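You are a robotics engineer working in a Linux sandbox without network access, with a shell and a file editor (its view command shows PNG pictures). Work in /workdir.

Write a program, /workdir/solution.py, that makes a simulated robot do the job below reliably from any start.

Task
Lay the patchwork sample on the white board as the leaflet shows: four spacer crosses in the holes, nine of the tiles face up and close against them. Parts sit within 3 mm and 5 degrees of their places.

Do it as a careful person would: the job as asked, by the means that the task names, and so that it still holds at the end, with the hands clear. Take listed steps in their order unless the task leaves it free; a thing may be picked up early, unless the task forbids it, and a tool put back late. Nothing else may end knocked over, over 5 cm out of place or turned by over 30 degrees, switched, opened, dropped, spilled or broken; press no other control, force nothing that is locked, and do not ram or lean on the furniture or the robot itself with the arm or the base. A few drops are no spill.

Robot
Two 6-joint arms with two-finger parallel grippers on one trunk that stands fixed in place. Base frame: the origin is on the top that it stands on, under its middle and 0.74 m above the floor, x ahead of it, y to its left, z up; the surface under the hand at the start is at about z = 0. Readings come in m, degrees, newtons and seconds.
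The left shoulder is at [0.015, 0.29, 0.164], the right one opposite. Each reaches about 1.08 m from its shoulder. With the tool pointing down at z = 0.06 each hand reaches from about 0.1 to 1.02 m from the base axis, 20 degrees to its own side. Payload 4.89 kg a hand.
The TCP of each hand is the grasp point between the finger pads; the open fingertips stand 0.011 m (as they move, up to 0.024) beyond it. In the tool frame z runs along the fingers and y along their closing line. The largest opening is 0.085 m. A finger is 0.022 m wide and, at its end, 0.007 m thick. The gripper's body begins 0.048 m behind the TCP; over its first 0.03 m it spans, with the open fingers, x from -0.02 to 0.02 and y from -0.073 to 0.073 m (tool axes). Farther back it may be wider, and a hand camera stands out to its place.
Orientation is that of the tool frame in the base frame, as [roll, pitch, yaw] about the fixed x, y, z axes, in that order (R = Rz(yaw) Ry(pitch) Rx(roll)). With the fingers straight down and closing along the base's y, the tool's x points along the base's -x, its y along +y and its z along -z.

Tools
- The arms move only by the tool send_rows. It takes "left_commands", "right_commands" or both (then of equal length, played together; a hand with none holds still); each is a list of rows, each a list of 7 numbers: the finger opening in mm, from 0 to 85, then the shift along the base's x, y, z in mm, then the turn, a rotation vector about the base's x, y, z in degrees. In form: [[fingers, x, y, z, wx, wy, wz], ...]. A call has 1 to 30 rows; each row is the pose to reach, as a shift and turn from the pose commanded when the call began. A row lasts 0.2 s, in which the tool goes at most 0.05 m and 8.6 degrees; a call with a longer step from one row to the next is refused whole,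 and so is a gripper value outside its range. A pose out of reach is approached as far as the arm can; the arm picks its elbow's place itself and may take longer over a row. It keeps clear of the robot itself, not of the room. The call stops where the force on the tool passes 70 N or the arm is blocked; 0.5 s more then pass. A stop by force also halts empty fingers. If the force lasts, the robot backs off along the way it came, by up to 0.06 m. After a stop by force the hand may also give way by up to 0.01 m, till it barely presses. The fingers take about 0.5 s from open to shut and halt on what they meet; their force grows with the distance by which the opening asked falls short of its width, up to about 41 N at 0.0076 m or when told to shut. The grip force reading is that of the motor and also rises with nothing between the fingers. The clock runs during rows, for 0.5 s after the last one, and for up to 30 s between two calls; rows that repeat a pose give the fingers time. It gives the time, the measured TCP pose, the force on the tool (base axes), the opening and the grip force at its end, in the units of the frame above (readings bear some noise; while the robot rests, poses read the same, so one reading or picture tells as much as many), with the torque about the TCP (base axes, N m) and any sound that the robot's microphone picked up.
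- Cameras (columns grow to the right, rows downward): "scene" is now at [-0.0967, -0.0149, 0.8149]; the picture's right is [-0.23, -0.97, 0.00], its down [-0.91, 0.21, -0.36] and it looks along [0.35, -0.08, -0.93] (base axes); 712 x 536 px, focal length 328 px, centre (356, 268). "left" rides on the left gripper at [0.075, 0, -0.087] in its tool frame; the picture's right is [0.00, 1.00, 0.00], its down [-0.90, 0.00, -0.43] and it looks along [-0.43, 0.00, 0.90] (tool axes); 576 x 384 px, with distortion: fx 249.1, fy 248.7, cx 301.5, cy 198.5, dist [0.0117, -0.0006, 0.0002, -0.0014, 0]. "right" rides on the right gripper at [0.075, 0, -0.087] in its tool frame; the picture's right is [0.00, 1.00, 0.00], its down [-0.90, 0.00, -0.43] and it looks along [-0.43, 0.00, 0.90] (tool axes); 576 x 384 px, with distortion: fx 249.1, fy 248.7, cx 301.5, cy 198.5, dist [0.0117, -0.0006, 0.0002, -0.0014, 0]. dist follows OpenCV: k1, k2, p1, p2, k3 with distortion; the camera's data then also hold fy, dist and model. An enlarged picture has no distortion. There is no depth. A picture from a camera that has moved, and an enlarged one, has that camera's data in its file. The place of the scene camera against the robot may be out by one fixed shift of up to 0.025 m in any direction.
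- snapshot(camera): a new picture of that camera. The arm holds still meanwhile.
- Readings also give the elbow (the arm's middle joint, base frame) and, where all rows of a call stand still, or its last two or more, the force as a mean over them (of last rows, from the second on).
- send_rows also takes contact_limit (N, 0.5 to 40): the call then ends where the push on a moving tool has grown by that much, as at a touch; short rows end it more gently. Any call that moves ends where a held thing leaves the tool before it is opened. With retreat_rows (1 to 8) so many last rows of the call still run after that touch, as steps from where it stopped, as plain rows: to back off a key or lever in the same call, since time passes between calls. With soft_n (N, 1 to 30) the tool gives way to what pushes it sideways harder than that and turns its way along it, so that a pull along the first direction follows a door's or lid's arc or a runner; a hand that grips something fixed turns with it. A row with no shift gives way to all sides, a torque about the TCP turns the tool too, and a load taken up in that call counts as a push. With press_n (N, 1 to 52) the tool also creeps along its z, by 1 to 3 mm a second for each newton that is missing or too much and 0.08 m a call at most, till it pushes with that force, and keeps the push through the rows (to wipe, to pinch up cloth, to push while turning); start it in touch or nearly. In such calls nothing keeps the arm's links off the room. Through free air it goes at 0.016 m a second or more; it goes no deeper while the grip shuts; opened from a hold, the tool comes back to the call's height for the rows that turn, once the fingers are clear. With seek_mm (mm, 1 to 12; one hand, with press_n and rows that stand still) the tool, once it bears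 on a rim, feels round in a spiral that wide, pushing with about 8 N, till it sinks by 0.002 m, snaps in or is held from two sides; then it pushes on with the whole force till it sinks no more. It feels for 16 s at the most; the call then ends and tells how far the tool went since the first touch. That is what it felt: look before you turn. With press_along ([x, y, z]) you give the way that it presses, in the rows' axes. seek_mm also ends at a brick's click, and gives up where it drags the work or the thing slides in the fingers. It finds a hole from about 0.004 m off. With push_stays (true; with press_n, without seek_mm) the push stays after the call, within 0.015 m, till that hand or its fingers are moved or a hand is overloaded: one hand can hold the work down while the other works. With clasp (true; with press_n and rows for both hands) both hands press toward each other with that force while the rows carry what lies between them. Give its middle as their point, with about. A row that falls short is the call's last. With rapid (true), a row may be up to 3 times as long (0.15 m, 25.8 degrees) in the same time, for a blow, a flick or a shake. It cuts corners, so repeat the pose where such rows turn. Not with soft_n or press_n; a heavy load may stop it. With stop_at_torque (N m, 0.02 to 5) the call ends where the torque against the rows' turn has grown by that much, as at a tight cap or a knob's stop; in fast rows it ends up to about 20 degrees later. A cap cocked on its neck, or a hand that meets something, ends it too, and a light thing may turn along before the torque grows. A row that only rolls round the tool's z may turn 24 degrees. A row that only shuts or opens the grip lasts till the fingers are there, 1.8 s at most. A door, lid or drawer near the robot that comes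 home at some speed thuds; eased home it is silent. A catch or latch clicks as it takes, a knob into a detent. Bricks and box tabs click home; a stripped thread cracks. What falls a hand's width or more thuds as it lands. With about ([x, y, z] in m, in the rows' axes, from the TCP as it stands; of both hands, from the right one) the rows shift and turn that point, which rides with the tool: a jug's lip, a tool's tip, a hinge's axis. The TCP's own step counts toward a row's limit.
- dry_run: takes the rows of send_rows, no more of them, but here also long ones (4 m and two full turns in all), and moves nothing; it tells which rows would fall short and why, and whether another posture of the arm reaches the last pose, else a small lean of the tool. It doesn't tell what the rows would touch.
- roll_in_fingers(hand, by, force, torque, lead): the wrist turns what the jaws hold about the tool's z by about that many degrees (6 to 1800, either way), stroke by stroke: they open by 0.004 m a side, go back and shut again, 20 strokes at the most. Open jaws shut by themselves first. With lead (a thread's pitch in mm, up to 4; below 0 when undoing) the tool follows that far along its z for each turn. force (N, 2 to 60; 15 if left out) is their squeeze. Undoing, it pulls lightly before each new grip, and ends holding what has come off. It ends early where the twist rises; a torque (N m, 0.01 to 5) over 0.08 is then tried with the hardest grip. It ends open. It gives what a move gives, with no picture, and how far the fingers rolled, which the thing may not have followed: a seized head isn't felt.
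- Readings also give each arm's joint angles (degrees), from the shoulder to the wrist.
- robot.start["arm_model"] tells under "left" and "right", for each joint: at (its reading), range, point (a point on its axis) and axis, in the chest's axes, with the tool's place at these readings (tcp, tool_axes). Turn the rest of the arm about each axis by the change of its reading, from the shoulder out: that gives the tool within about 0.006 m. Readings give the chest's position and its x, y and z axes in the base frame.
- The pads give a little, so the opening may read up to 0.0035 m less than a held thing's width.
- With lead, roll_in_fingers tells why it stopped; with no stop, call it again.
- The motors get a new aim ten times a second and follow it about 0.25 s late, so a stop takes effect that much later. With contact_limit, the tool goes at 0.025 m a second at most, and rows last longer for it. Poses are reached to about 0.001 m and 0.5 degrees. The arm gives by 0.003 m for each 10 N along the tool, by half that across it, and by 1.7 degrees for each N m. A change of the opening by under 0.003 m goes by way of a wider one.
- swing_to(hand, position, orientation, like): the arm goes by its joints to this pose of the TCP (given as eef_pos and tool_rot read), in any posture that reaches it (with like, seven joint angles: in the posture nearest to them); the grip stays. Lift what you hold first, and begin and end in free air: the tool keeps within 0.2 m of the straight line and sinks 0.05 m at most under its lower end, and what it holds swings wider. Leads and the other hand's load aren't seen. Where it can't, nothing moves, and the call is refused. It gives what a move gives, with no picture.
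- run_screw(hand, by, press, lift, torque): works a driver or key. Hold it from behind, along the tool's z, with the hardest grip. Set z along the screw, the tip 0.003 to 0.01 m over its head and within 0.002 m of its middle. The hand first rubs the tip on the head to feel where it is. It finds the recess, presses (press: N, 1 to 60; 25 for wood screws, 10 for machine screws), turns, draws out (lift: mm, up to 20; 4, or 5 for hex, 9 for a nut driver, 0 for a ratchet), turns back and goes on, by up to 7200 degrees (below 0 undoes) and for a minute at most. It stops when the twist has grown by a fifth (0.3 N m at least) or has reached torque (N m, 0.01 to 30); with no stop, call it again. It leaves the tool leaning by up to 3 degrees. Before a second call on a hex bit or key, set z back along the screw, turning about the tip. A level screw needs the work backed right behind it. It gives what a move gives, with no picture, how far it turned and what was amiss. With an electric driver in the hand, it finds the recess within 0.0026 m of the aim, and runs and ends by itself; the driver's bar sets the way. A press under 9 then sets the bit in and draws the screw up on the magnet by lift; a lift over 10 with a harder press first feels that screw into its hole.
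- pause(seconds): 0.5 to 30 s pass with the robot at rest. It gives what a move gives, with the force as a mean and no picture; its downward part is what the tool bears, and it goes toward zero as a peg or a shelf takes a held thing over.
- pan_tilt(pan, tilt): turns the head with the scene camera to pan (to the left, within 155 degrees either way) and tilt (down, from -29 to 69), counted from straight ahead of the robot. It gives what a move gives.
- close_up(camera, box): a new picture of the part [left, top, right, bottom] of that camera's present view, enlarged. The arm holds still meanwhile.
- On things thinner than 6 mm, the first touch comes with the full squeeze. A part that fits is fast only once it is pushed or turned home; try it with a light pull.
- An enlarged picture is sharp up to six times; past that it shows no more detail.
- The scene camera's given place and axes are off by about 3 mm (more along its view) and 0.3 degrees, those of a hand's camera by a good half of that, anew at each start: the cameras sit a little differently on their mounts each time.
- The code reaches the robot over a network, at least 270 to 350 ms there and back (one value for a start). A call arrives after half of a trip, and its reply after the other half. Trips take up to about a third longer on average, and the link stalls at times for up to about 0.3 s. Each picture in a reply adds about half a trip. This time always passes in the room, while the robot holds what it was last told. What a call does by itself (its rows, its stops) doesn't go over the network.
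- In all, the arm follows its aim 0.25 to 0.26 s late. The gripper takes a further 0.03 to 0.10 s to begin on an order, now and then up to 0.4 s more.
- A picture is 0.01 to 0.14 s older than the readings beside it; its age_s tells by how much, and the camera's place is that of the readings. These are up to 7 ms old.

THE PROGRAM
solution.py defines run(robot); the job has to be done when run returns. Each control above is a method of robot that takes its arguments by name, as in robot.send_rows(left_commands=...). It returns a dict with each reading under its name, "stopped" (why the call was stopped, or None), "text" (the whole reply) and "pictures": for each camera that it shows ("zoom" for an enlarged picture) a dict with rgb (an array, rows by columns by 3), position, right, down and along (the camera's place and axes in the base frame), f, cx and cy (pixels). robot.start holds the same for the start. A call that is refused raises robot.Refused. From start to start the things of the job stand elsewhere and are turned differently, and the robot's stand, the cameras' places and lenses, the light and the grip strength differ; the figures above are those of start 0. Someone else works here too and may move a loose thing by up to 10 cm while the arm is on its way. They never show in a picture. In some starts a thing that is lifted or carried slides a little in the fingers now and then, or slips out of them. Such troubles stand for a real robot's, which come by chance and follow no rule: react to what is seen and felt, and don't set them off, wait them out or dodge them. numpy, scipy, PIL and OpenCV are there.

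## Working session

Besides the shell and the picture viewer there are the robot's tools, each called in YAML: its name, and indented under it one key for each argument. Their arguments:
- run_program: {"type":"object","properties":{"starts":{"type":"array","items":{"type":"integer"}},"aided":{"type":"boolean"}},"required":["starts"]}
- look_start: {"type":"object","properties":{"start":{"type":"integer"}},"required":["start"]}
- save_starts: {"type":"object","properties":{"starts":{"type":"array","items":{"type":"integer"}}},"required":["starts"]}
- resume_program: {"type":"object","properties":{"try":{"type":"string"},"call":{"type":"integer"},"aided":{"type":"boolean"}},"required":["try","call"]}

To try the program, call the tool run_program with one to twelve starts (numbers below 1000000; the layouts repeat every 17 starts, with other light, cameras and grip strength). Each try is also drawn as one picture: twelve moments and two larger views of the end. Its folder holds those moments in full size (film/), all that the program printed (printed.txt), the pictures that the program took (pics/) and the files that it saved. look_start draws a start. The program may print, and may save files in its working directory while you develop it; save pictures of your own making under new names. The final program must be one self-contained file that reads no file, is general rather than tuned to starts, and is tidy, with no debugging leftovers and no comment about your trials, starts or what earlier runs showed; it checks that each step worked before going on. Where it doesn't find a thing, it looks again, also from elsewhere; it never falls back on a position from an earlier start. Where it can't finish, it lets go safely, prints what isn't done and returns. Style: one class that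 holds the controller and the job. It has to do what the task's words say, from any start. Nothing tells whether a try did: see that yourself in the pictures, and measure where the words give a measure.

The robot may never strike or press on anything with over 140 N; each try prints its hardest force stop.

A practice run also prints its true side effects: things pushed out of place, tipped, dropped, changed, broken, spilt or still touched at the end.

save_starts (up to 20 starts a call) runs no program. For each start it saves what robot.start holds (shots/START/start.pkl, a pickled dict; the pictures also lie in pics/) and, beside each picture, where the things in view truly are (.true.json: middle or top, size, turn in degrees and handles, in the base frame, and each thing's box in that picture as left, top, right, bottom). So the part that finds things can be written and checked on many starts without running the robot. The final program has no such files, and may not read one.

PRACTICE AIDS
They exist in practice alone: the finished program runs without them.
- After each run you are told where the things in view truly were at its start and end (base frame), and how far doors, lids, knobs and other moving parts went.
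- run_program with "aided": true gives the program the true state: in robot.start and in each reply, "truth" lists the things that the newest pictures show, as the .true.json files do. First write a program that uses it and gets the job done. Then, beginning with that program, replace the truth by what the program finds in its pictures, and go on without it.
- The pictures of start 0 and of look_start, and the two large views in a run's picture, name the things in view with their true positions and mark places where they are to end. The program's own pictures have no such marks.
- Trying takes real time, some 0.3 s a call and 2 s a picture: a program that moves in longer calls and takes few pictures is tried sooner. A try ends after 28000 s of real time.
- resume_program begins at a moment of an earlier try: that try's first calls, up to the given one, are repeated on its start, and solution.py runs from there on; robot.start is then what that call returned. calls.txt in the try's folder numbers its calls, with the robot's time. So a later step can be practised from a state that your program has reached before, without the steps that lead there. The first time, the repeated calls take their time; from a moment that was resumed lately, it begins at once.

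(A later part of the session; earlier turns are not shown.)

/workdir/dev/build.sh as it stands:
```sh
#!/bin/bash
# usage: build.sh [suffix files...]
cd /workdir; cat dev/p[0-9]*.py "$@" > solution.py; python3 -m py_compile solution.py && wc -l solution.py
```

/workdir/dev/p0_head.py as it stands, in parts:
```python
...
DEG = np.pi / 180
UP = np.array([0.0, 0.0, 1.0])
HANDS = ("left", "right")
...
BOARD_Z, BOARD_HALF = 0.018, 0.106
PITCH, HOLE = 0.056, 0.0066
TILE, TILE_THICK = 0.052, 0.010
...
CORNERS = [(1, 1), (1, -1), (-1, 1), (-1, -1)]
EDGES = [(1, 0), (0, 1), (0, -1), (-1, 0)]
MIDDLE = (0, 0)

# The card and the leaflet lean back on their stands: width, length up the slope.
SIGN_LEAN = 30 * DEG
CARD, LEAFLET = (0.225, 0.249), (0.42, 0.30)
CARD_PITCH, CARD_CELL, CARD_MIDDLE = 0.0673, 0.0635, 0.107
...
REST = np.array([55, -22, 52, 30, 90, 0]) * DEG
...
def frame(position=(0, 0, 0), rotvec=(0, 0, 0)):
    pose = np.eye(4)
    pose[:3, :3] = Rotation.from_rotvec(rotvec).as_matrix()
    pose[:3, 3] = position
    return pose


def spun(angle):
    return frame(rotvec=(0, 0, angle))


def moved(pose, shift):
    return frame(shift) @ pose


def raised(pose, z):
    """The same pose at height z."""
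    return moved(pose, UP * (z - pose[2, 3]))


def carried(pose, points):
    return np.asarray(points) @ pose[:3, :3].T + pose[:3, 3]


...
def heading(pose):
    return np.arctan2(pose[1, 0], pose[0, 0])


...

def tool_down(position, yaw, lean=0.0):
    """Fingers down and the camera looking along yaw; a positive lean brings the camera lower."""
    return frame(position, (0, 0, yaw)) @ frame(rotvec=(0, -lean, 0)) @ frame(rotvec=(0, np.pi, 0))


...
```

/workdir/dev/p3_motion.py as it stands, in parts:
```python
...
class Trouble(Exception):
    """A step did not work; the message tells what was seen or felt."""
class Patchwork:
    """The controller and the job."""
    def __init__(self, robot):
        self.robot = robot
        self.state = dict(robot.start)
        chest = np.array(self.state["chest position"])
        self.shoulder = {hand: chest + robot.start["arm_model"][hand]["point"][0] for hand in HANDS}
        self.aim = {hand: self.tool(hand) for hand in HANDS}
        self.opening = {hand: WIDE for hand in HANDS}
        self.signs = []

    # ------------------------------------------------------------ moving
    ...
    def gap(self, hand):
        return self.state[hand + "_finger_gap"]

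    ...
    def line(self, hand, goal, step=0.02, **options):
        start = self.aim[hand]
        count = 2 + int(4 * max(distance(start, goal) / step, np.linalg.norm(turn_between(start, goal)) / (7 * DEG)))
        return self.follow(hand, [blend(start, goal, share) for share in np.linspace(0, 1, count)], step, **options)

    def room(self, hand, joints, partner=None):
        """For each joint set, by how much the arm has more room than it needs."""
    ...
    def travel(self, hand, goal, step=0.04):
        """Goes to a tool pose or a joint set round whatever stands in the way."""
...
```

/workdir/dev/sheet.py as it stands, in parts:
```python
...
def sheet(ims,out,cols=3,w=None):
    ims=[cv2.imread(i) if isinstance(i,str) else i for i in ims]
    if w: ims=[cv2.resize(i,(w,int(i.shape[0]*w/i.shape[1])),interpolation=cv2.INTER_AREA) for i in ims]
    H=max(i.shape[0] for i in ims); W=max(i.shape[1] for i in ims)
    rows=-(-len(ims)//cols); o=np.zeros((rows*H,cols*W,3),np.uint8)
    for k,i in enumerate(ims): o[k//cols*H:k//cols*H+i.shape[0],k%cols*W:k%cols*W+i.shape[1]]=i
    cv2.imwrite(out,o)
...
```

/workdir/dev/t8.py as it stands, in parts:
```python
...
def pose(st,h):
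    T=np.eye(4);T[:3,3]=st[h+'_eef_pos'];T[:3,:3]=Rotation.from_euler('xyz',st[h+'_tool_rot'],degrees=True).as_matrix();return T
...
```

View /workdir/view/a.png

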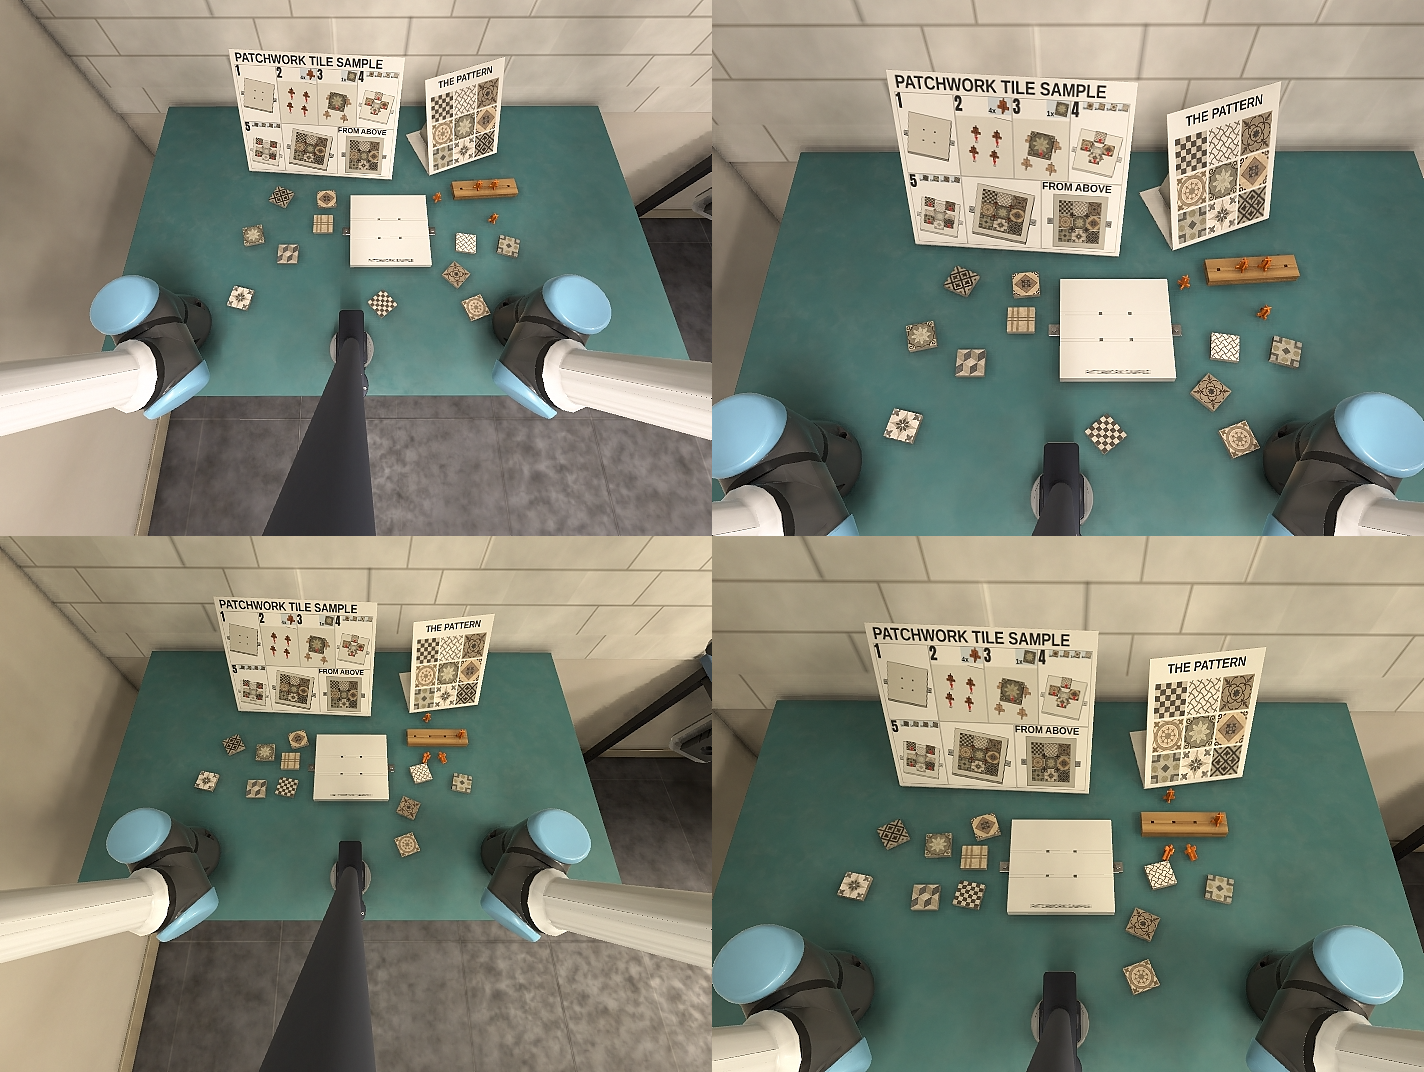

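```bash
cd /workdir; cat runs/008_start0/pics/009_zoom.json; echo; cat runs/008_start0/pics/010_zoom.json; echo; cat runs/008_start0/pics/008_scene.json; echo; cat runs/003_start1/pics/007_zoom.json; echo; python3 - <<'EOF'
import pickle,numpy as np
L=pickle.load(open('runs/004_start1/log.pkl','rb'))
for l in L[:3]: print(l[0],{k:(v if k!='rgb' else v.shape) for k,v in l[3].items()})
for s in range(17):
    d=pickle.load(open(f'shots/{s}/start.pkl','rb')); p=d['pictures']
    print(s,p['scene']['f'],p['scene']['rgb'].shape,p['left']['f'],p['right']['f'],p['left']['cx'],p['left']['cy'],p['left']['dist'],p['left']['rgb'].shape,d['arm_model']['left']['point'][0])
EOF
```

```text
{"position": [-0.095, 0.0, 0.8149], "right": [0.0005, -1.0, 0.0], "down": [-0.932, -0.0004, -0.3624], "along": [0.3624, 0.0002, -0.932], "f": 328.4, "cx": 356.0, "cy": 268.0, "age_s": 0.039}
{"position": [-0.095, 0.0, 0.8149], "right": [0.0005, -1.0, 0.0], "down": [-0.932, -0.0004, -0.3624], "along": [0.3624, 0.0002, -0.932], "f": 469.2, "cx": 356.0, "cy": 382.9, "age_s": 0.046}
{"position": [-0.095, 0.0, 0.8149], "right": [0.0005, -1.0, 0.0], "down": [-0.932, -0.0004, -0.3624], "along": [0.3624, 0.0002, -0.932], "f": 328.4, "cx": 356.0, "cy": 268.0, "age_s": 0.028}
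{"position": [-0.0938, -0.0105, 0.8162], "right": [-0.1558, -0.9878, 0.0], "down": [-0.9132, 0.144, -0.3812], "along": [0.3766, -0.0594, -0.9245], "f": 1386.9, "cx": -41.5, "cy": 839.7, "age_s": 0.115}
 {'position': array([ 0.2546, -0.3729,  0.1871]), 'right': array([3.0e-04, 1.0e+00, 8.9e-03]), 'down': array([ 0.9043, -0.0041,  0.427 ]), 'along': array([ 0.427 ,  0.0079, -0.9043]), 'f': 249.1, 'cx': 301.5, 'cy': 198.5, 'fy': 248.7, 'dist': array([ 0.0117, -0.0006,  0.0002, -0.0014,  0.    ]), 'model': 'radial', 'age_s': 0.102, 'rgb': (384, 576, 3)}
cross {'position': array([ 0.2349, -0.4254,  0.1509]), 'right': array([-0.763 ,  0.6464, -0.0033]), 'down': array([0.5819, 0.6891, 0.4318]), 'along': array([ 0.2814,  0.3276, -0.9019]), 'f': 871.1, 'cx': 284.9, 'cy': 134.7, 'age_s': 0.113, 'rgb': (384, 576, 3)}
cross {'position': array([ 0.2081, -0.3732,  0.1519]), 'right': array([-0.0812,  0.9966, -0.0039]), 'down': array([0.899 , 0.0749, 0.4316]), 'along': array([ 0.4304,  0.0315, -0.9021]), 'f': 870.5, 'cx': 294.4, 'cy': 133.5, 'age_s': 0.1, 'rgb': (384, 576, 3)}
0 328.4 (536, 712, 3) 249.1 249.1 301.5 198.5 [ 0.0117 -0.0006  0.0002 -0.0014  0.    ] (384, 576, 3) [0.06, 0.42, 0.0]
1 310.5 (536, 712, 3) 249.1 249.1 301.5 198.5 [ 0.0117 -0.0006  0.0002 -0.0014  0.    ] (384, 576, 3) [0.06, 0.42, 0.0]
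2 313.7 (536, 712, 3) 249.1 249.1 301.5 198.5 [ 0.0117 -0.0006  0.0002 -0.0014  0.    ] (384, 576, 3) [0.06, 0.42, 0.0]
3 303.3 (536, 712, 3) 249.1 249.1 301.5 198.5 [ 0.0117 -0.0006  0.0002 -0.0014  0.    ] (384, 576, 3) [0.06, 0.42, 0.0]
4 270.9 (536, 712, 3) 249.1 249.1 301.5 198.5 [ 0.0117 -0.0006  0.0002 -0.0014  0.    ] (384, 576, 3) [0.06, 0.42, 0.0]
5 301.5 (536, 712, 3) 249.1 249.1 301.5 198.5 [ 0.0117 -0.0006  0.0002 -0.0014  0.    ] (384, 576, 3) [0.06, 0.42, 0.0]
6 324.5 (536, 712, 3) 249.1 249.1 301.5 198.5 [ 0.0117 -0.0006  0.0002 -0.0014  0.    ] (384, 576, 3) [0.06, 0.42, 0.0]
7 331.8 (536, 712, 3) 249.1 249.1 301.5 198.5 [ 0.0117 -0.0006  0.0002 -0.0014  0.    ] (384, 576, 3) [0.06, 0.42, 0.0]
8 299.8 (536, 712, 3) 249.1 249.1 301.5 198.5 [ 0.0117 -0.0006  0.0002 -0.0014  0.    ] (384, 576, 3) [0.06, 0.42, 0.0]
9 338.1 (536, 712, 3) 249.1 249.1 301.5 198.5 [ 0.0117 -0.0006  0.0002 -0.0014  0.    ] (384, 576, 3) [0.06, 0.42, 0.0]
10 368.4 (536, 712, 3) 249.1 249.1 301.5 198.5 [ 0.0117 -0.0006  0.0002 -0.0014  0.    ] (384, 576, 3) [0.06, 0.42, 0.0]
11 319.7 (536, 712, 3) 249.1 249.1 301.5 198.5 [ 0.0117 -0.0006  0.0002 -0.0014  0.    ] (384, 576, 3) [0.06, 0.42, 0.0]
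12 359.3 (536, 712, 3) 249.1 249.1 301.5 198.5 [ 0.0117 -0.0006  0.0002 -0.0014  0.    ] (384, 576, 3) [0.06, 0.42, 0.0]
13 355.2 (536, 712, 3) 249.1 249.1 301.5 198.5 [ 0.0117 -0.0006  0.0002 -0.0014  0.    ] (384, 576, 3) [0.06, 0.42, 0.0]
14 307.2 (536, 712, 3) 249.1 249.1 301.5 198.5 [ 0.0117 -0.0006  0.0002 -0.0014  0.    ] (384, 576, 3) [0.06, 0.42, 0.0]
15 358.8 (536, 712, 3) 249.1 249.1 301.5 198.5 [ 0.0117 -0.0006  0.0002 -0.0014  0.    ] (384, 576, 3) [0.06, 0.42, 0.0]
16 335.7 (536, 712, 3) 249.1 249.1 301.5 198.5 [ 0.0117 -0.0006  0.0002 -0.0014  0.    ] (384, 576, 3) [0.06, 0.42, 0.0]
```

```bash
cd /workdir; cat > dev/p2_vision.py <<'EOF'


# ---------------------------------------------------------------- pictures
# A view holds rgb, f, centre and the camera's pose, whose axes are right, down and along.

def project(view, points):
    local = (np.asarray(points) - view.pose[:3, 3]) @ view.pose[:3, :3]
    return local[..., :2] / np.maximum(local[..., 2:], 1e-3) * view.f + view.centre


def level_hit(view, pixels, z):
    """Where the rays through these pixels meet the level z."""
    rays = np.insert((np.asarray(pixels) - view.centre) / view.f, 2, 1.0, -1) @ view.pose[:3, :3].T
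    return view.pose[:3, 3] + rays * (z - view.pose[2, 3]) / rays[..., 2:]


def sample(view, image, points):
    """The image under a table of points; NaN outside the picture."""
    return cv2.remap(image, project(view, points).astype(np.float32), None, cv2.INTER_LINEAR,
                     borderValue=(np.nan,) * 3)


def smoothed(view, image, place, width):
    """The image blurred over a width that is measured at a place in the room."""
    pixels = width * view.f / np.linalg.norm(place - view.pose[:3, 3])
    return cv2.GaussianBlur(image, (0, 0), max(pixels, 0.5))


def lattice(half_x, half_y, step):
    """A table of points round the origin: x grows by row, y by column."""
    x, y = (np.arange(-round(half / step), round(half / step) + 1) * step for half in (half_x, half_y))
    return np.dstack(np.broadcast_arrays(x[:, None], y, 0.0))


def redness(rgb):
    return np.log((rgb[..., 0] + 4) / (rgb[..., 1] + 4))


# ---------------------------------------------------------------- board and signs
# An outline is a list of rectangles: middle, half sizes, and the width of the
# contrasting band along the edge, which is negative where the inside is the darker side.

HOLE_OUTLINE = [(0, 0, HOLE / 2, HOLE / 2, -0.003)]
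BOARD_OUTLINE = [(0, 0, BOARD_HALF, BOARD_HALF, 0.02)] + [
    (a * PITCH / 2, b * PITCH / 2, HOLE / 2, HOLE / 2, -0.003) for a, b in CORNERS]
LEAFLET_OUTLINE = [(LEAFLET[1] / 2, 0, LEAFLET[1] / 2, LEAFLET[0] / 2, 0.008)]
CARD_OUTLINE = [(CARD[1] / 2, 0, CARD[1] / 2, CARD[0] / 2, 0.007)] + [
    (CARD_MIDDLE + a * CARD_PITCH, b * CARD_PITCH, CARD_CELL / 2, CARD_CELL / 2, -0.0018) for a, b in SLOTS]


def edge_points(outline, band, spacing):
    """Pairs of points across the edges: those on the bright side, and those on the dark side."""
    bright, dark = [], []
    for *middle, half_x, half_y, widest in outline:
        inward = np.clip(widest, -band, band)
        for normal in np.array(EDGES):
            depth, length = (half_x, half_y) if normal[0] else (half_y, half_x)
            count = int(np.clip(2 * length / spacing, 2, 24))
            edge = middle + normal * depth + np.outer(np.linspace(-0.8, 0.8, count) * length, normal[::-1])
            bright.append(edge - normal * inward)
            dark.append(edge + normal * inward)
    return [np.insert(np.vstack(points), 2, 0.0, 1) for points in (bright, dark)]


def fit_outline(view, outline, poses, bands, freedom):
    """The pose that best fits an outline, searched from coarse to fine, and its contrast.

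    freedom scales the trial shifts and turns (base axes) with the width of the band.
    """
    random = np.random.default_rng(0)
    for band in np.geomspace(*bands, 14):
        red = smoothed(view, view.rgb[..., 0], poses[:, :3, 3].mean(0), band / 3)
        pairs = edge_points(outline, band, 4 * band)
        scores = []
        for part in np.array_split(poses, 1 + len(poses) // 4000):
            bright, dark = (sample(view, red, points @ part[:, :3, :3].mT + part[:, None, :3, 3])
                            for points in pairs)
            scores.append((np.sqrt(np.fmax(bright - dark, 0) + 9) - 3).mean(1))
        scores = np.concatenate(scores)
        best = poses[np.argsort(-scores)[:25]]
        poses = np.repeat(best, 40, 0)
        trials = random.normal(size=(len(poses), 6)) * freedom * band / 3
        trials[::40] = 0
        poses[:, :3, 3] += trials[:, :3]
        poses[:, :3, :3] = Rotation.from_rotvec(trials[:, 3:]).as_matrix() @ poses[:, :3, :3]
    return best[0], scores.max()


def pose_grid(xs, ys, z, yaws, lean=0.0):
    turns = np.array([spun(yaw) @ frame(rotvec=(0, -lean, 0)) for yaw in yaws])
    poses = np.tile(turns, (len(xs), len(ys), 1, 1, 1))
    poses[..., 0, 3], poses[..., 1, 3], poses[..., 2, 3] = xs[:, None, None], ys[:, None], z
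    return poses.reshape(-1, 4, 4)


def find_board(view, middle, reach):
    poses = pose_grid(middle[0] + np.arange(-reach, reach, 0.008), middle[1] + np.arange(-reach, reach, 0.008),
                      BOARD_Z, np.arange(-40, 41, 5) * DEG)
    return fit_outline(view, BOARD_OUTLINE, poses, (0.012, 0.0008), [1, 1, 3, 0, 0, 8])


def find_sign(view, outline):
    poses = pose_grid(np.arange(0.35, 0.68, 0.006), np.arange(-0.55, 0.55, 0.006), 0.01,
                      np.arange(-36, 37, 4) * DEG, np.pi / 2 - SIGN_LEAN)
    return fit_outline(view, outline, poses, (0.007, 0.002), [1, 1, 0.5, 0, 0, 8])
EOF
python3 - <<'EOF'
s=open('/workdir/dev/p0_head.py').read()
s=s.replace('''MIDDLE = (0, 0)
''','''MIDDLE = (0, 0)
SLOTS = [MIDDLE] + EDGES + CORNERS
''')
open('/workdir/dev/p0_head.py','w').write(s)
EOF
cat > dev/lib.py <<'EOF'
import glob,pickle,json,time,sys
for _f in sorted(glob.glob('/workdir/dev/p[0-9]*.py')): exec(compile(open(_f).read(),_f,'exec'))
sys.path.insert(0,'/workdir/dev'); from sheet import sheet
np.set_printoptions(precision=4,suppress=True,linewidth=170)
def mkview(p,fix=np.eye(4)):
    T=frame(p['position'],Rotation.from_matrix(np.array([p['right'],p['down'],p['along']]).T).as_rotvec())
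    return SimpleNamespace(rgb=p['rgb'].astype(np.float32),pose=fix@T,f=p['f'],centre=np.array([p['cx'],p['cy']])-.5)
def bgr(v): return np.ascontiguousarray(np.nan_to_num(v.rgb if hasattr(v,'rgb') else v)[:,:,::-1].clip(0,255).astype(np.uint8))
def draw_outline(im,v,outline,pose,col=(0,0,255)):
    for x,y,a,b,_ in outline:
        P=project(v,carried(pose,[(x+a,y+b,0),(x+a,y-b,0),(x-a,y-b,0),(x-a,y+b,0)]))
        cv2.polylines(im,[np.round(P*16).astype(np.int32)],True,col,1,cv2.LINE_AA,4)
def truth(s):
    o={}
    for l in open('/workdir/view/all.txt'): pass
    return o
EOF
cat > dev/t9.py <<'EOF'
from lib import *
ims=[]
for f in sorted(glob.glob('runs/008_start*/log.pkl')):
    L=pickle.load(open(f,'rb')); v=mkview(L[2][1]); t=time.time()
    b,sc=find_board(v,(.33,0),.25); print(b[:3,3],heading(b)/DEG,sc,time.time()-t)
    v.pose[2,3]+=BOARD_Z-b[2,3]; b=raised(b,BOARD_Z); im=bgr(v); draw_outline(im,v,BOARD_OUTLINE,b)
    for o in (CARD_OUTLINE,LEAFLET_OUTLINE):
        p,sc=find_sign(v,o); print(p[:3,3],heading(p)/DEG,sc,time.time()-t); draw_outline(im,v,o,p)
    ims.append(im)
sheet(ims,'view/a.png',2)
EOF
python3 dev/t9.py; head -30 view/all.txt
```

```text
[ 0.3291 -0.0906  0.0215] 0.15232137210609592 6.9300346 0.5388083457946777
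[ 0.5469 -0.3187  0.0151] 21.532252532295765 6.4725018 2.992344856262207
[0.5091 0.1059 0.0113] -4.152566983153518 8.090416 3.883554697036743
[0.3323 0.0136 0.0294] -0.006851277193964408 5.407836 0.37410426139831543
[ 0.5408 -0.2813  0.0122] 8.312689402738746 6.4321947 2.5305016040802
[0.5203 0.1633 0.0138] -2.977922272419353 7.550801 3.901709794998169
--- 0
    spacer cross [0.417, -0.238, 0.018] [0.024, 0.024, 0.035] -27.0 0
    spacer cross [0.45, -0.354, 0.027] [0.024, 0.024, 0.035] -86.0 0
    spacer cross [0.452, -0.399, 0.027] [0.024, 0.024, 0.035] -86.0 0
    spacer cross [0.35, -0.385, 0.018] [0.024, 0.024, 0.035] 10.0 0
    daisy tile [0.306, 0.268, 0.005] [0.052, 0.052, 0.01] -77.0 0
    trellis tile [0.281, -0.304, 0.005] [0.052, 0.052, 0.01] 172.0 0
    star tile [0.129, 0.28, 0.005] [0.052, 0.052, 0.01] 76.0 0
    diamond tile [0.42, 0.073, 0.005] [0.052, 0.052, 0.01] -85.0 0
    chequered tile [0.115, -0.076, 0.005] [0.052, 0.052, 0.01] -140.0 0
    petal tile [0.192, -0.268, 0.005] [0.052, 0.052, 0.01] 136.0 0
    lattice tile [0.429, 0.202, 0.005] [0.052, 0.052, 0.01] 65.0 0
    leaflet [0.6, 0.088, 0.133] [0.42, 0.193, 0.265] -94.0 0
    pattern card [0.62, -0.301, 0.111] [0.225, 0.165, 0.222] -69.0 0
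    spacer stand [0.451, -0.376, 0.009] [0.18, 0.05, 0.018] -86.0 0
    striped tile [0.34, 0.08, 0.005] [0.052, 0.052, 0.01] -90.0 0
    cube pattern tile [0.25, 0.17, 0.005] [0.052, 0.052, 0.01] -90.0 0
--- 1
    spacer cross [0.361, -0.224, 0.018] [0.024, 0.024, 0.035] -143.0 0
    spacer cross [0.375, -0.277, 0.018] [0.024, 0.024, 0.035] -125.0 0
    spacer cross [0.282, -0.369, 0.018] [0.024, 0.024, 0.035] 140.0 0
    spacer cross [0.321, -0.458, 0.018] [0.024, 0.024, 0.035] 176.0 0
    daisy tile [0.329, 0.241, 0.005] [0.052, 0.052, 0.01] -100.0 0
    trellis tile [0.295, -0.231, 0.005] [0.052, 0.052, 0.01] -74.0 0
    star tile [0.06, 0.15, 0.005] [0.052, 0.052, 0.01] 135.0 0
    wheel tile [0.06, -0.244, 0.005] [0.052, 0.052, 0.01] 144.0 0
    diamond tile [0.418, 0.141, 0.005] [0.052, 0.052, 0.01] 77.0 0
    chequered tile [0.168, 0.088, 0.005] [0.052, 0.052, 0.01] -19.0 0
    petal tile [0.12, -0.069, 0.005] [0.052, 0.052, 0.01] -76.0 0
    lattice tile [0.428, 0.217, 0.005] [0.052, 0.052, 0.01] -88.0 0
```

View /workdir/view/a.png

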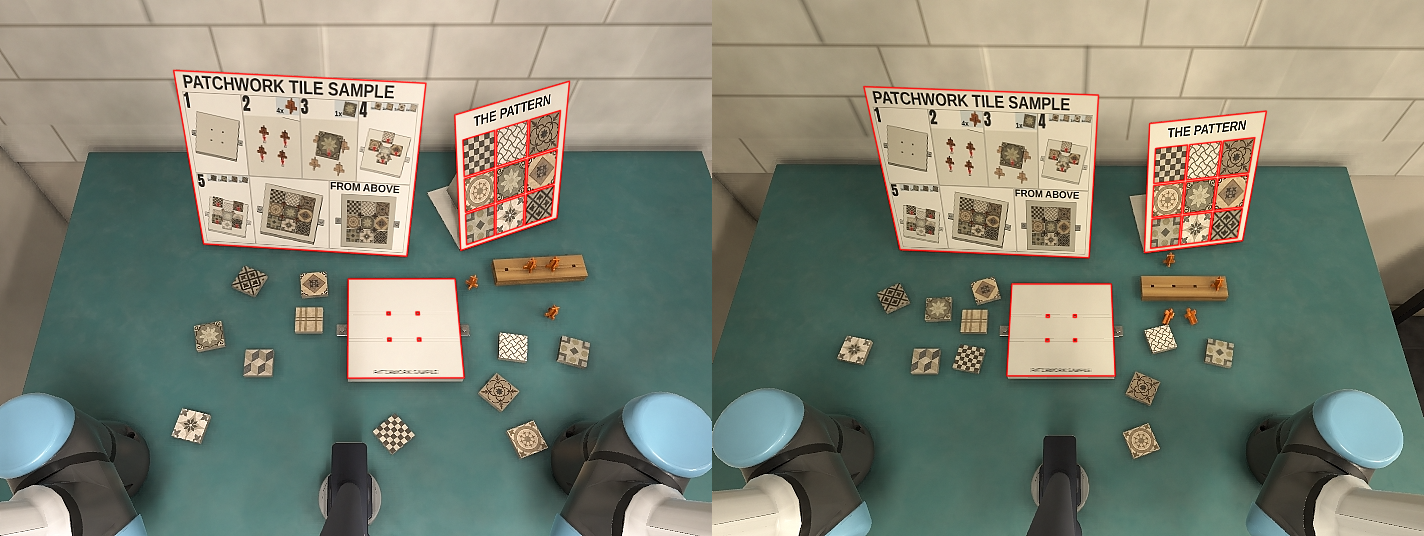

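```bash
cd /workdir; python3 - <<'EOF'
s=open('/workdir/dev/p2_vision.py').read()
s=s.replace("points @ part[:, :3, :3].mT + part[:, None, :3, 3])","carried(part, points))")
s=s.replace('''            bright, dark = (sample(view, red, carried(part, points))
                            for points in pairs)''','''            bright, dark = (sample(view, red, carried(part, points)) for points in pairs)''')
s=s.replace('''def project(view, points):''','''def camera_pose(picture):
    axes = np.array([picture["right"], picture["down"], picture["along"]]).T
    return frame(picture["position"], Rotation.from_matrix(axes).as_rotvec())


def project(view, points):''')
s+='''

def find_holes(view, board, reach):
    """The pixels of the four holes of a board that lies within reach of the given pose."""
    span = np.arange(-reach, reach, 0.002)
    poses = pose_grid(board[0, 3] + span, board[1, 3] + span, BOARD_Z, [heading(board)])
    board = fit_outline(view, BOARD_OUTLINE[1:], poses, (0.003, 0.0005), [1, 1, 4, 0, 0, 15])[0]
    fits = [fit_outline(view, HOLE_OUTLINE, hole_pose(board, corner)[None], (0.0008, 0.0002), [1, 1, 0, 0, 0, 0])
            for corner in CORNERS]
    return project(view, [pose[:3, 3] for pose, _ in fits])


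def fit_mount(mount, board, sightings):
    """The camera's mount and the board's pose that explain (tool, view, holes) from several sides."""
    def solution(x):
        return mount @ frame(x[:3], x[3:6]), moved(board @ spun(x[8]), (x[6], x[7], 0))

    def errors(x):
        camera, place = solution(x)
        holes = np.array([hole_pose(place, corner)[:3, 3] for corner in CORNERS])
        offsets = [level_hit(SimpleNamespace(pose=tool @ camera, f=view.f, centre=view.centre), pixels, BOARD_Z)
                   - holes for tool, view, pixels in sightings]
        return np.r_[np.ravel(offsets), x[:6] * 0.02] * 1000

    fit = least_squares(errors, np.zeros(9), loss="soft_l1", f_scale=0.15, x_scale=0.001)
    return *solution(fit.x), np.percentile(np.abs(fit.fun), 90) / 1000
'''
open('/workdir/dev/p2_vision.py','w').write(s)
s=open('/workdir/dev/p0_head.py').read()
s=s.replace('''    return np.asarray(points) @ pose[:3, :3].T + pose[:3, 3]''','''    """Points of a frame in the base frame; also for a stack of poses."""
    shift = pose[:3, 3] if pose.ndim == 2 else pose[:, None, :3, 3]
    return np.asarray(points) @ np.swapaxes(pose[..., :3, :3], -1, -2) + shift''')
s=s.replace('''def tool_down(''','''def hole_pose(board, corner):
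    return board @ frame((corner[0] * PITCH / 2, corner[1] * PITCH / 2, 0))


def slot_pose(board, slot):
    return board @ frame((slot[0] * PITCH, slot[1] * PITCH, TILE_THICK))


def tool_down(''')
open('/workdir/dev/p0_head.py','w').write(s)
s=open('/workdir/dev/p3_motion.py').read()
s=s.replace('''        self.signs = []
''','''        self.mount = {hand: np.linalg.inv(self.tool(hand)) @ camera_pose(robot.start["pictures"][hand])
                      for hand in HANDS}
        self.scene_camera = None
        self.board = None
        self.signs = []
        self.faces = {}
''')
open('/workdir/dev/p3_motion.py','w').write(s)
EOF
cat > dev/p4_look.py <<'EOF'

    # ------------------------------------------------------------ looking

    def look(self, camera, points):
        """A view of the scene camera or a hand's camera, enlarged to these points."""
        if camera in HANDS:
            self.state.update(self.robot.pause(seconds=0.5))
        pose = self.tool(camera) @ self.mount[camera] if camera in HANDS else self.scene_camera
        lens = self.robot.start["pictures"][camera]
        size = np.array(lens["rgb"].shape[1::-1], float)
        pixels = project(SimpleNamespace(pose=pose, f=lens["f"], centre=(lens["cx"], lens["cy"])), points)
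        pixels = np.clip(pixels.reshape(-1, 2), 0, size)
        half = size / 2 * max((np.ptp(pixels, axis=0) / size).max(), 1 / 6)
        middle = np.clip((pixels.min(0) + pixels.max(0)) / 2, half, size - half)
        box = np.clip(np.r_[middle - half, middle + half], 0, np.tile(size, 2))
        picture = self.robot.close_up(camera=camera, box=box.tolist())["pictures"]["zoom"]
        return SimpleNamespace(rgb=picture["rgb"].astype(np.float32), pose=pose, f=picture["f"],
                               centre=np.array([picture["cx"], picture["cy"]]) - 0.5)

    def look_round(self, camera, place, half):
        return self.look(camera, place + lattice(half, half, half))

    def read_signs(self):
        """Finds the board, the leaflet and the card, and takes the nine faces from the card."""
        self.robot.pan_tilt(pan=0, tilt=69)
        self.scene_camera = camera_pose(self.robot.snapshot(camera="scene")["pictures"]["scene"])
        overview = self.look("scene", [(0.1, -0.55, 0), (0.1, 0.55, 0), (0.75, 0, 0.28)])
        board = find_board(overview, (0.33, 0), 0.25)[0]
        board, contrast = find_board(self.look_round("scene", board[:3, 3], 0.14), board[:2, 3], 0.02)
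        if contrast < 3:
            raise Trouble("the board is not seen")
        self.board = raised(board, BOARD_Z)
        self.scene_camera = overview.pose = moved(self.scene_camera, UP * (BOARD_Z - board[2, 3]))
        leaflet, card = (find_sign(overview, outline)[0] for outline in (LEAFLET_OUTLINE, CARD_OUTLINE))
        view = self.look("scene", carried(card @ frame((CARD_MIDDLE, 0, 0)), lattice(0.12, 0.12, 0.12)))
        card, contrast = fit_outline(view, CARD_OUTLINE[1:], card[None], (0.003, 0.0004), [1, 1, 1, 8, 8, 8])
        if contrast < 3:
            raise Trouble("the card is not seen")
        self.signs = [(leaflet, LEAFLET), (card, CARD)]
        for slot in SLOTS:
            cell = card @ frame((CARD_MIDDLE + slot[0] * CARD_PITCH, slot[1] * CARD_PITCH, 0))
            self.faces[slot] = sample(view, view.rgb, carried(cell, FACE * CARD_CELL / TILE))

    def calibrate(self, hand):
        """Looks at the holes from several sides to learn the camera's mount and the board's pose."""
        middle = self.board[:3, 3]
        ahead = np.arctan2(*(middle - self.shoulder[hand])[1::-1])
        mount, board, sightings = self.mount[hand], self.board, []
        for height, turn, lean in ((0.11, 0, 0), (0.05, -115, 0), (0.04, 0, 0), (0.05, 115, 0), (0.06, 0, -25)):
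            self.travel(hand, tool_down(board[:3, 3] + UP * height, ahead + turn * DEG, lean * DEG))
            reach = 0.010 if sightings else 0.040
            view = self.look_round(hand, board[:3, 3], PITCH / 2 + HOLE + reach)
            sightings.append((self.tool(hand), view, find_holes(view, board, reach)))
            self.mount[hand], board, error = fit_mount(mount, board, sightings)
        if error > 0.0005:
            self.mount[hand] = mount
            raise Trouble(f"the {hand} camera's views of the holes disagree by {error * 1000:.1f} mm")
        change = board @ np.linalg.inv(self.board)
        self.board, self.scene_camera = board, change @ self.scene_camera
        self.signs = [(change @ pose, size) for pose, size in self.signs]
EOF
cat >> dev/p2_vision.py <<'EOF'


# ---------------------------------------------------------------- tiles

FACE_STEP = 0.00025
FACE = lattice(TILE / 2, TILE / 2, FACE_STEP)
EOF
cat > dev/x_log.py <<'EOF'


import pickle, time, traceback
np.set_printoptions(precision=4, suppress=True, linewidth=170)
LOG = []
_look = Patchwork.look
def look(self, camera, points):
    v = _look(self, camera, points)
    LOG.append(dict(camera=camera, rgb=v.rgb.astype(np.uint8), pose=v.pose.copy(), f=v.f, centre=v.centre, t=self.state['time_s'],
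                    tool=self.tool(camera) if camera in HANDS else None, gap=self.gap(camera) if camera in HANDS else None,
                    by=[f.name for f in traceback.extract_stack()[-5:-1]]))
    return v
Patchwork.look = look
def dump(s, **more):
    keep = {k: v for k, v in vars(s).items() if k not in ('robot', 'state')}
    pickle.dump(dict(views=LOG, job=keep, **more), open('log.pkl', 'wb'))
EOF
cat > dev/x_collect2.py <<'EOF'

_fm=fit_mount
def fit_mount(m,b,s):
    r=_fm(m,b,s)
    if len(s)==5: d=np.linalg.inv(m)@r[0]; print('mount',d[:3,3]*1000,Rotation.from_matrix(d[:3,:3]).as_rotvec()/DEG,'board',r[1][:2,3]*1000,round(heading(r[1])/DEG,3),'err',round(r[2]*1000,3))
    return r
def run(robot):
    s=Patchwork(robot)
    try:
        for h in HANDS: s.line(h,raised(s.aim[h],0.40),0.04)
        for h in HANDS: s.travel(h,REST)
        s.read_signs(); print('seen',s.board[:2,3]*1000)
        for h in HANDS:
            s.calibrate(h); s.travel(h,REST)
        for x in (0.08,0.42):
            for y in (-.39,0,.39): s.look('scene',np.array([x,y,0])+lattice(.21,.235,.005))
    except Exception: traceback.print_exc()
    dump(s)
EOF
dev/build.sh dev/x_log.py dev/x_collect2.py
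```

```text
614 solution.py
```

run_program:
  starts: [0,3]

```text
start 0: the program ran to its end; ended at 101 s after 47 calls; force stops 0; side effects: none; picture: runs/009_start0/film.png
truly, at the start (base frame, m): spacer cross middle [0.417, -0.238, 0.018], turned -27.0 degrees; spacer cross middle [0.45, -0.354, 0.027], turned -86.0 degrees; spacer cross middle [0.452, -0.399, 0.027], turned -86.0 degrees; spacer cross middle [0.35, -0.385, 0.018], turned 10.0 degrees; daisy tile middle [0.306, 0.268, 0.005], turned -77.0 degrees; trellis tile middle [0.281, -0.304, 0.005], turned 172.0 degrees; star tile middle [0.129, 0.28, 0.005], turned 76.0 degrees; diamond tile middle [0.42, 0.073, 0.005], turned -85.0 degrees; chequered tile middle [0.115, -0.076, 0.005], turned -140.0 degrees; petal tile middle [0.192, -0.268, 0.005], turned 136.0 degrees; lattice tile middle [0.429, 0.202, 0.005], turned 65.0 degrees; leaflet middle [0.6, 0.088, 0.133], turned -94.0 degrees; pattern card middle [0.62, -0.301, 0.111], turned -69.0 degrees; spacer stand middle [0.451, -0.376, 0.009], turned -86.0 degrees; striped tile middle [0.34, 0.08, 0.005], turned -90.0 degrees; cube pattern tile middle [0.25, 0.17, 0.005], turned -90.0 degrees
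truly, at the end (base frame, m): spacer cross middle [0.417, -0.238, 0.018], turned -27.0 degrees; spacer cross middle [0.45, -0.354, 0.027], turned -86.0 degrees; spacer cross middle [0.452, -0.399, 0.027], turned -86.0 degrees; spacer cross middle [0.35, -0.385, 0.018], turned 10.0 degrees; daisy tile middle [0.306, 0.268, 0.005], turned -77.0 degrees; trellis tile middle [0.281, -0.304, 0.005], turned 172.0 degrees; star tile middle [0.129, 0.28, 0.005], turned 76.0 degrees; wheel tile middle [0.104, -0.307, 0.005], turned -69.0 degrees; diamond tile middle [0.42, 0.073, 0.005], turned -85.0 degrees; chequered tile middle [0.115, -0.076, 0.005], turned -140.0 degrees; petal tile middle [0.192, -0.268, 0.005], turned 136.0 degrees; square pattern tile middle [0.272, -0.417, 0.005], turned -18.0 degrees; lattice tile middle [0.429, 0.202, 0.005], turned 65.0 degrees
seen [328.6385 -90.6286]
mount [ 0.2476 -0.5654 -2.193 ] [-0.0015  0.0734 -0.1528] board [ 319.9961 -100.0813] -0.036 err 0.153
mount [-0.5444  0.1996  2.1702] [-0.1095  0.0505  0.0464] board [ 319.9405 -100.0636] -0.019 err 0.095

start 3: the program ran to its end; ended at 100 s after 47 calls; force stops 0; side effects: none; picture: runs/009_start3/film.png
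truly, at the start (base frame, m): spacer cross middle [0.487, -0.234, 0.018], turned -92.0 degrees; spacer cross middle [0.352, -0.222, 0.009], turned -126.0 degrees; spacer cross middle [0.353, -0.27, 0.009], turned -80.0 degrees; spacer cross middle [0.42, -0.328, 0.027], turned -90.0 degrees; daisy tile middle [0.369, 0.257, 0.005], turned -87.0 degrees; trellis tile middle [0.301, -0.202, 0.005], turned -74.0 degrees; star tile middle [0.274, 0.415, 0.005], turned -102.0 degrees; wheel tile middle [0.088, -0.15, 0.005], turned -69.0 degrees; diamond tile middle [0.415, 0.162, 0.005], turned 19.0 degrees; chequered tile middle [0.256, 0.184, 0.005], turned 78.0 degrees; petal tile middle [0.193, -0.16, 0.005], turned 65.0 degrees; square pattern tile middle [0.27, -0.319, 0.005], turned -104.0 degrees; lattice tile middle [0.396, 0.356, 0.005], turned -60.0 degrees; leaflet middle [0.608, 0.146, 0.133], turned -93.0 degrees; pattern card middle [0.614, -0.283, 0.111], turned -81.0 degrees; striped tile middle [0.34, 0.18, 0.005], turned -90.0 degrees
truly, at the end (base frame, m): spacer cross middle [0.487, -0.234, 0.018], turned -92.0 degrees; spacer cross middle [0.352, -0.222, 0.009], turned -126.0 degrees; spacer cross middle [0.353, -0.27, 0.009], turned -80.0 degrees; spacer cross middle [0.42, -0.328, 0.027], turned -90.0 degrees; daisy tile middle [0.369, 0.257, 0.005], turned -87.0 degrees; trellis tile middle [0.301, -0.202, 0.005], turned -74.0 degrees; star tile middle [0.274, 0.415, 0.005], turned -102.0 degrees; wheel tile middle [0.088, -0.15, 0.005], turned -69.0 degrees; diamond tile middle [0.415, 0.162, 0.005], turned 19.0 degrees; chequered tile middle [0.256, 0.184, 0.005], turned 78.0 degrees; petal tile middle [0.193, -0.16, 0.005], turned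 65.0 degrees; square pattern tile middle [0.27, -0.319, 0.005], turned -104.0 degrees; lattice tile middle [0.396, 0.356, 0.005], turned -60.0 degrees
seen [332.4939  13.5611]
mount [-1.416   0.884   1.8335] [-0.253  -0.0121 -0.1024] board [319.9866   0.1092] -0.026 err 0.108
mount [-1.0144  1.2955 -0.0608] [-0.317   0.084  -0.2751] board [319.9314   0.046 ] 0.258 err 0.055
```

```bash
cd /workdir; cat >> dev/lib.py <<'EOF'
def load(f):
    L=pickle.load(open(f,'rb'))
    L['views']=[SimpleNamespace(**{**v,'rgb':v['rgb'].astype(np.float32)}) for v in L['views']]
    L['job']=SimpleNamespace(**L['job']); return L
def truth(s):
    import re
    t=open('/workdir/view/all.txt').read().split('--- ')[1+s%17]; o=[]
    for l in t.splitlines()[1:]:
        m=re.match(r'\s*(.*?) (\[.*?\]) (\[.*?\]) (\S+) (\S+)',l)
        if m: o.append((m[1],np.array(eval(m[2])),float(m[4]),float(m[5])))
    return o
NAME={(1,1):'chequered',(1,0):'trellis',(1,-1):'petal',(0,1):'wheel',(0,0):'daisy',(0,-1):'diamond',(-1,1):'square',(-1,0):'star',(-1,-1):'lattice'}
EOF
cat > dev/t10.py <<'EOF'
from lib import *
L=load('runs/009_start0/log.pkl'); V=L['views']
ims=[bgr(v) for v in V[-3:]]
F=L['job'].faces
ims.append(np.vstack([np.hstack([bgr(F[(a,b)][::-1,::-1]) for b in (1,0,-1)]) for a in (1,0,-1)]))
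ims.append(np.vstack([np.hstack([bgr(128+2*(F[(a,b)]-np.rot90(F[(a,b)],2))[::-1,::-1]) for b in (1,0,-1)]) for a in (1,0,-1)]))
ims.append(np.vstack([np.hstack([bgr(128+2*(F[(a,b)]-np.rot90(F[(a,b)],1))[::-1,::-1]) for b in (1,0,-1)]) for a in (1,0,-1)]))
sheet(ims,'view/a.png',3,w=640)
EOF
python3 dev/t10.py
```

```text
Traceback (most recent call last):
  File "/workdir/dev/t10.py", line 1, in <module>
    from lib import *
  File "/workdir/dev/lib.py", line 2, in <module>
    for _f in sorted(glob.glob('/workdir/dev/p[0-9]*.py')): exec(compile(open(_f).read(),_f,'exec'))
                                                                 ~~~~~~~^^^^^^^^^^^^^^^^^^^^^^^^^^^
  File "/workdir/dev/p4_look.py", line 4
    def look(self, camera, points):
IndentationError: unexpected indent
```

View /workdir/view/a.png

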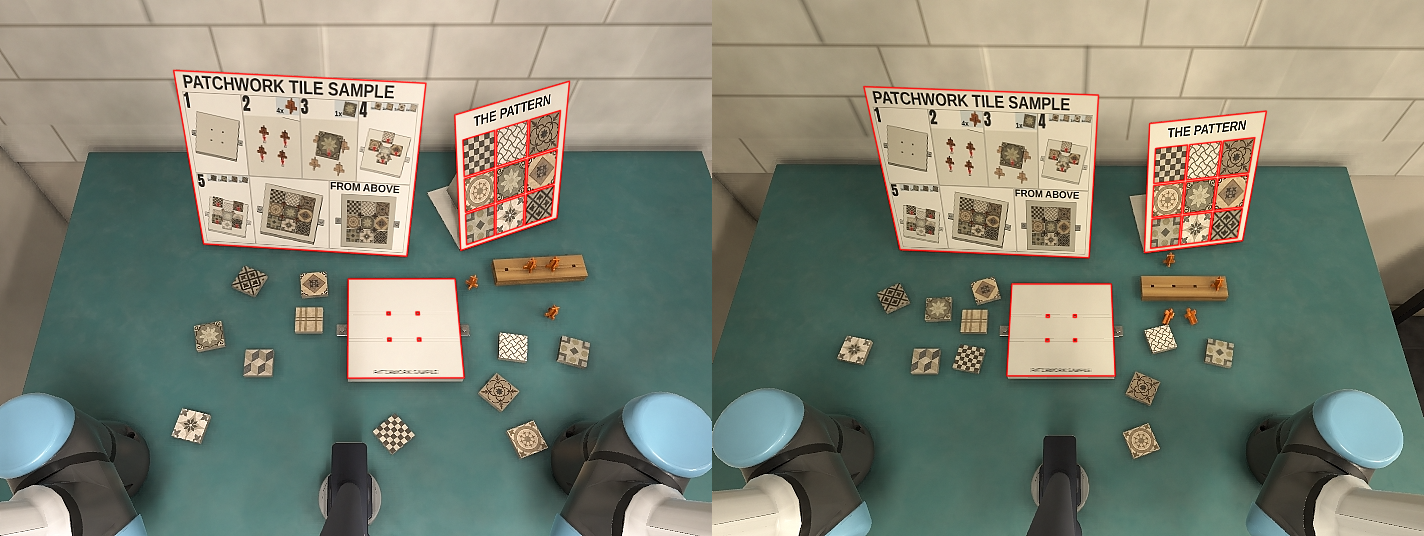

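```bash
cd /workdir; sed -i "2s#.*#open('/tmp/allparts.py','w').write(''.join(open(_f).read() for _f in sorted(glob.glob('/workdir/dev/p[0-9]*.py')))); exec(compile(open('/tmp/allparts.py').read(),'/tmp/allparts.py','exec'))#" dev/lib.py; python3 dev/t10.py
```

```text
(no output)
```

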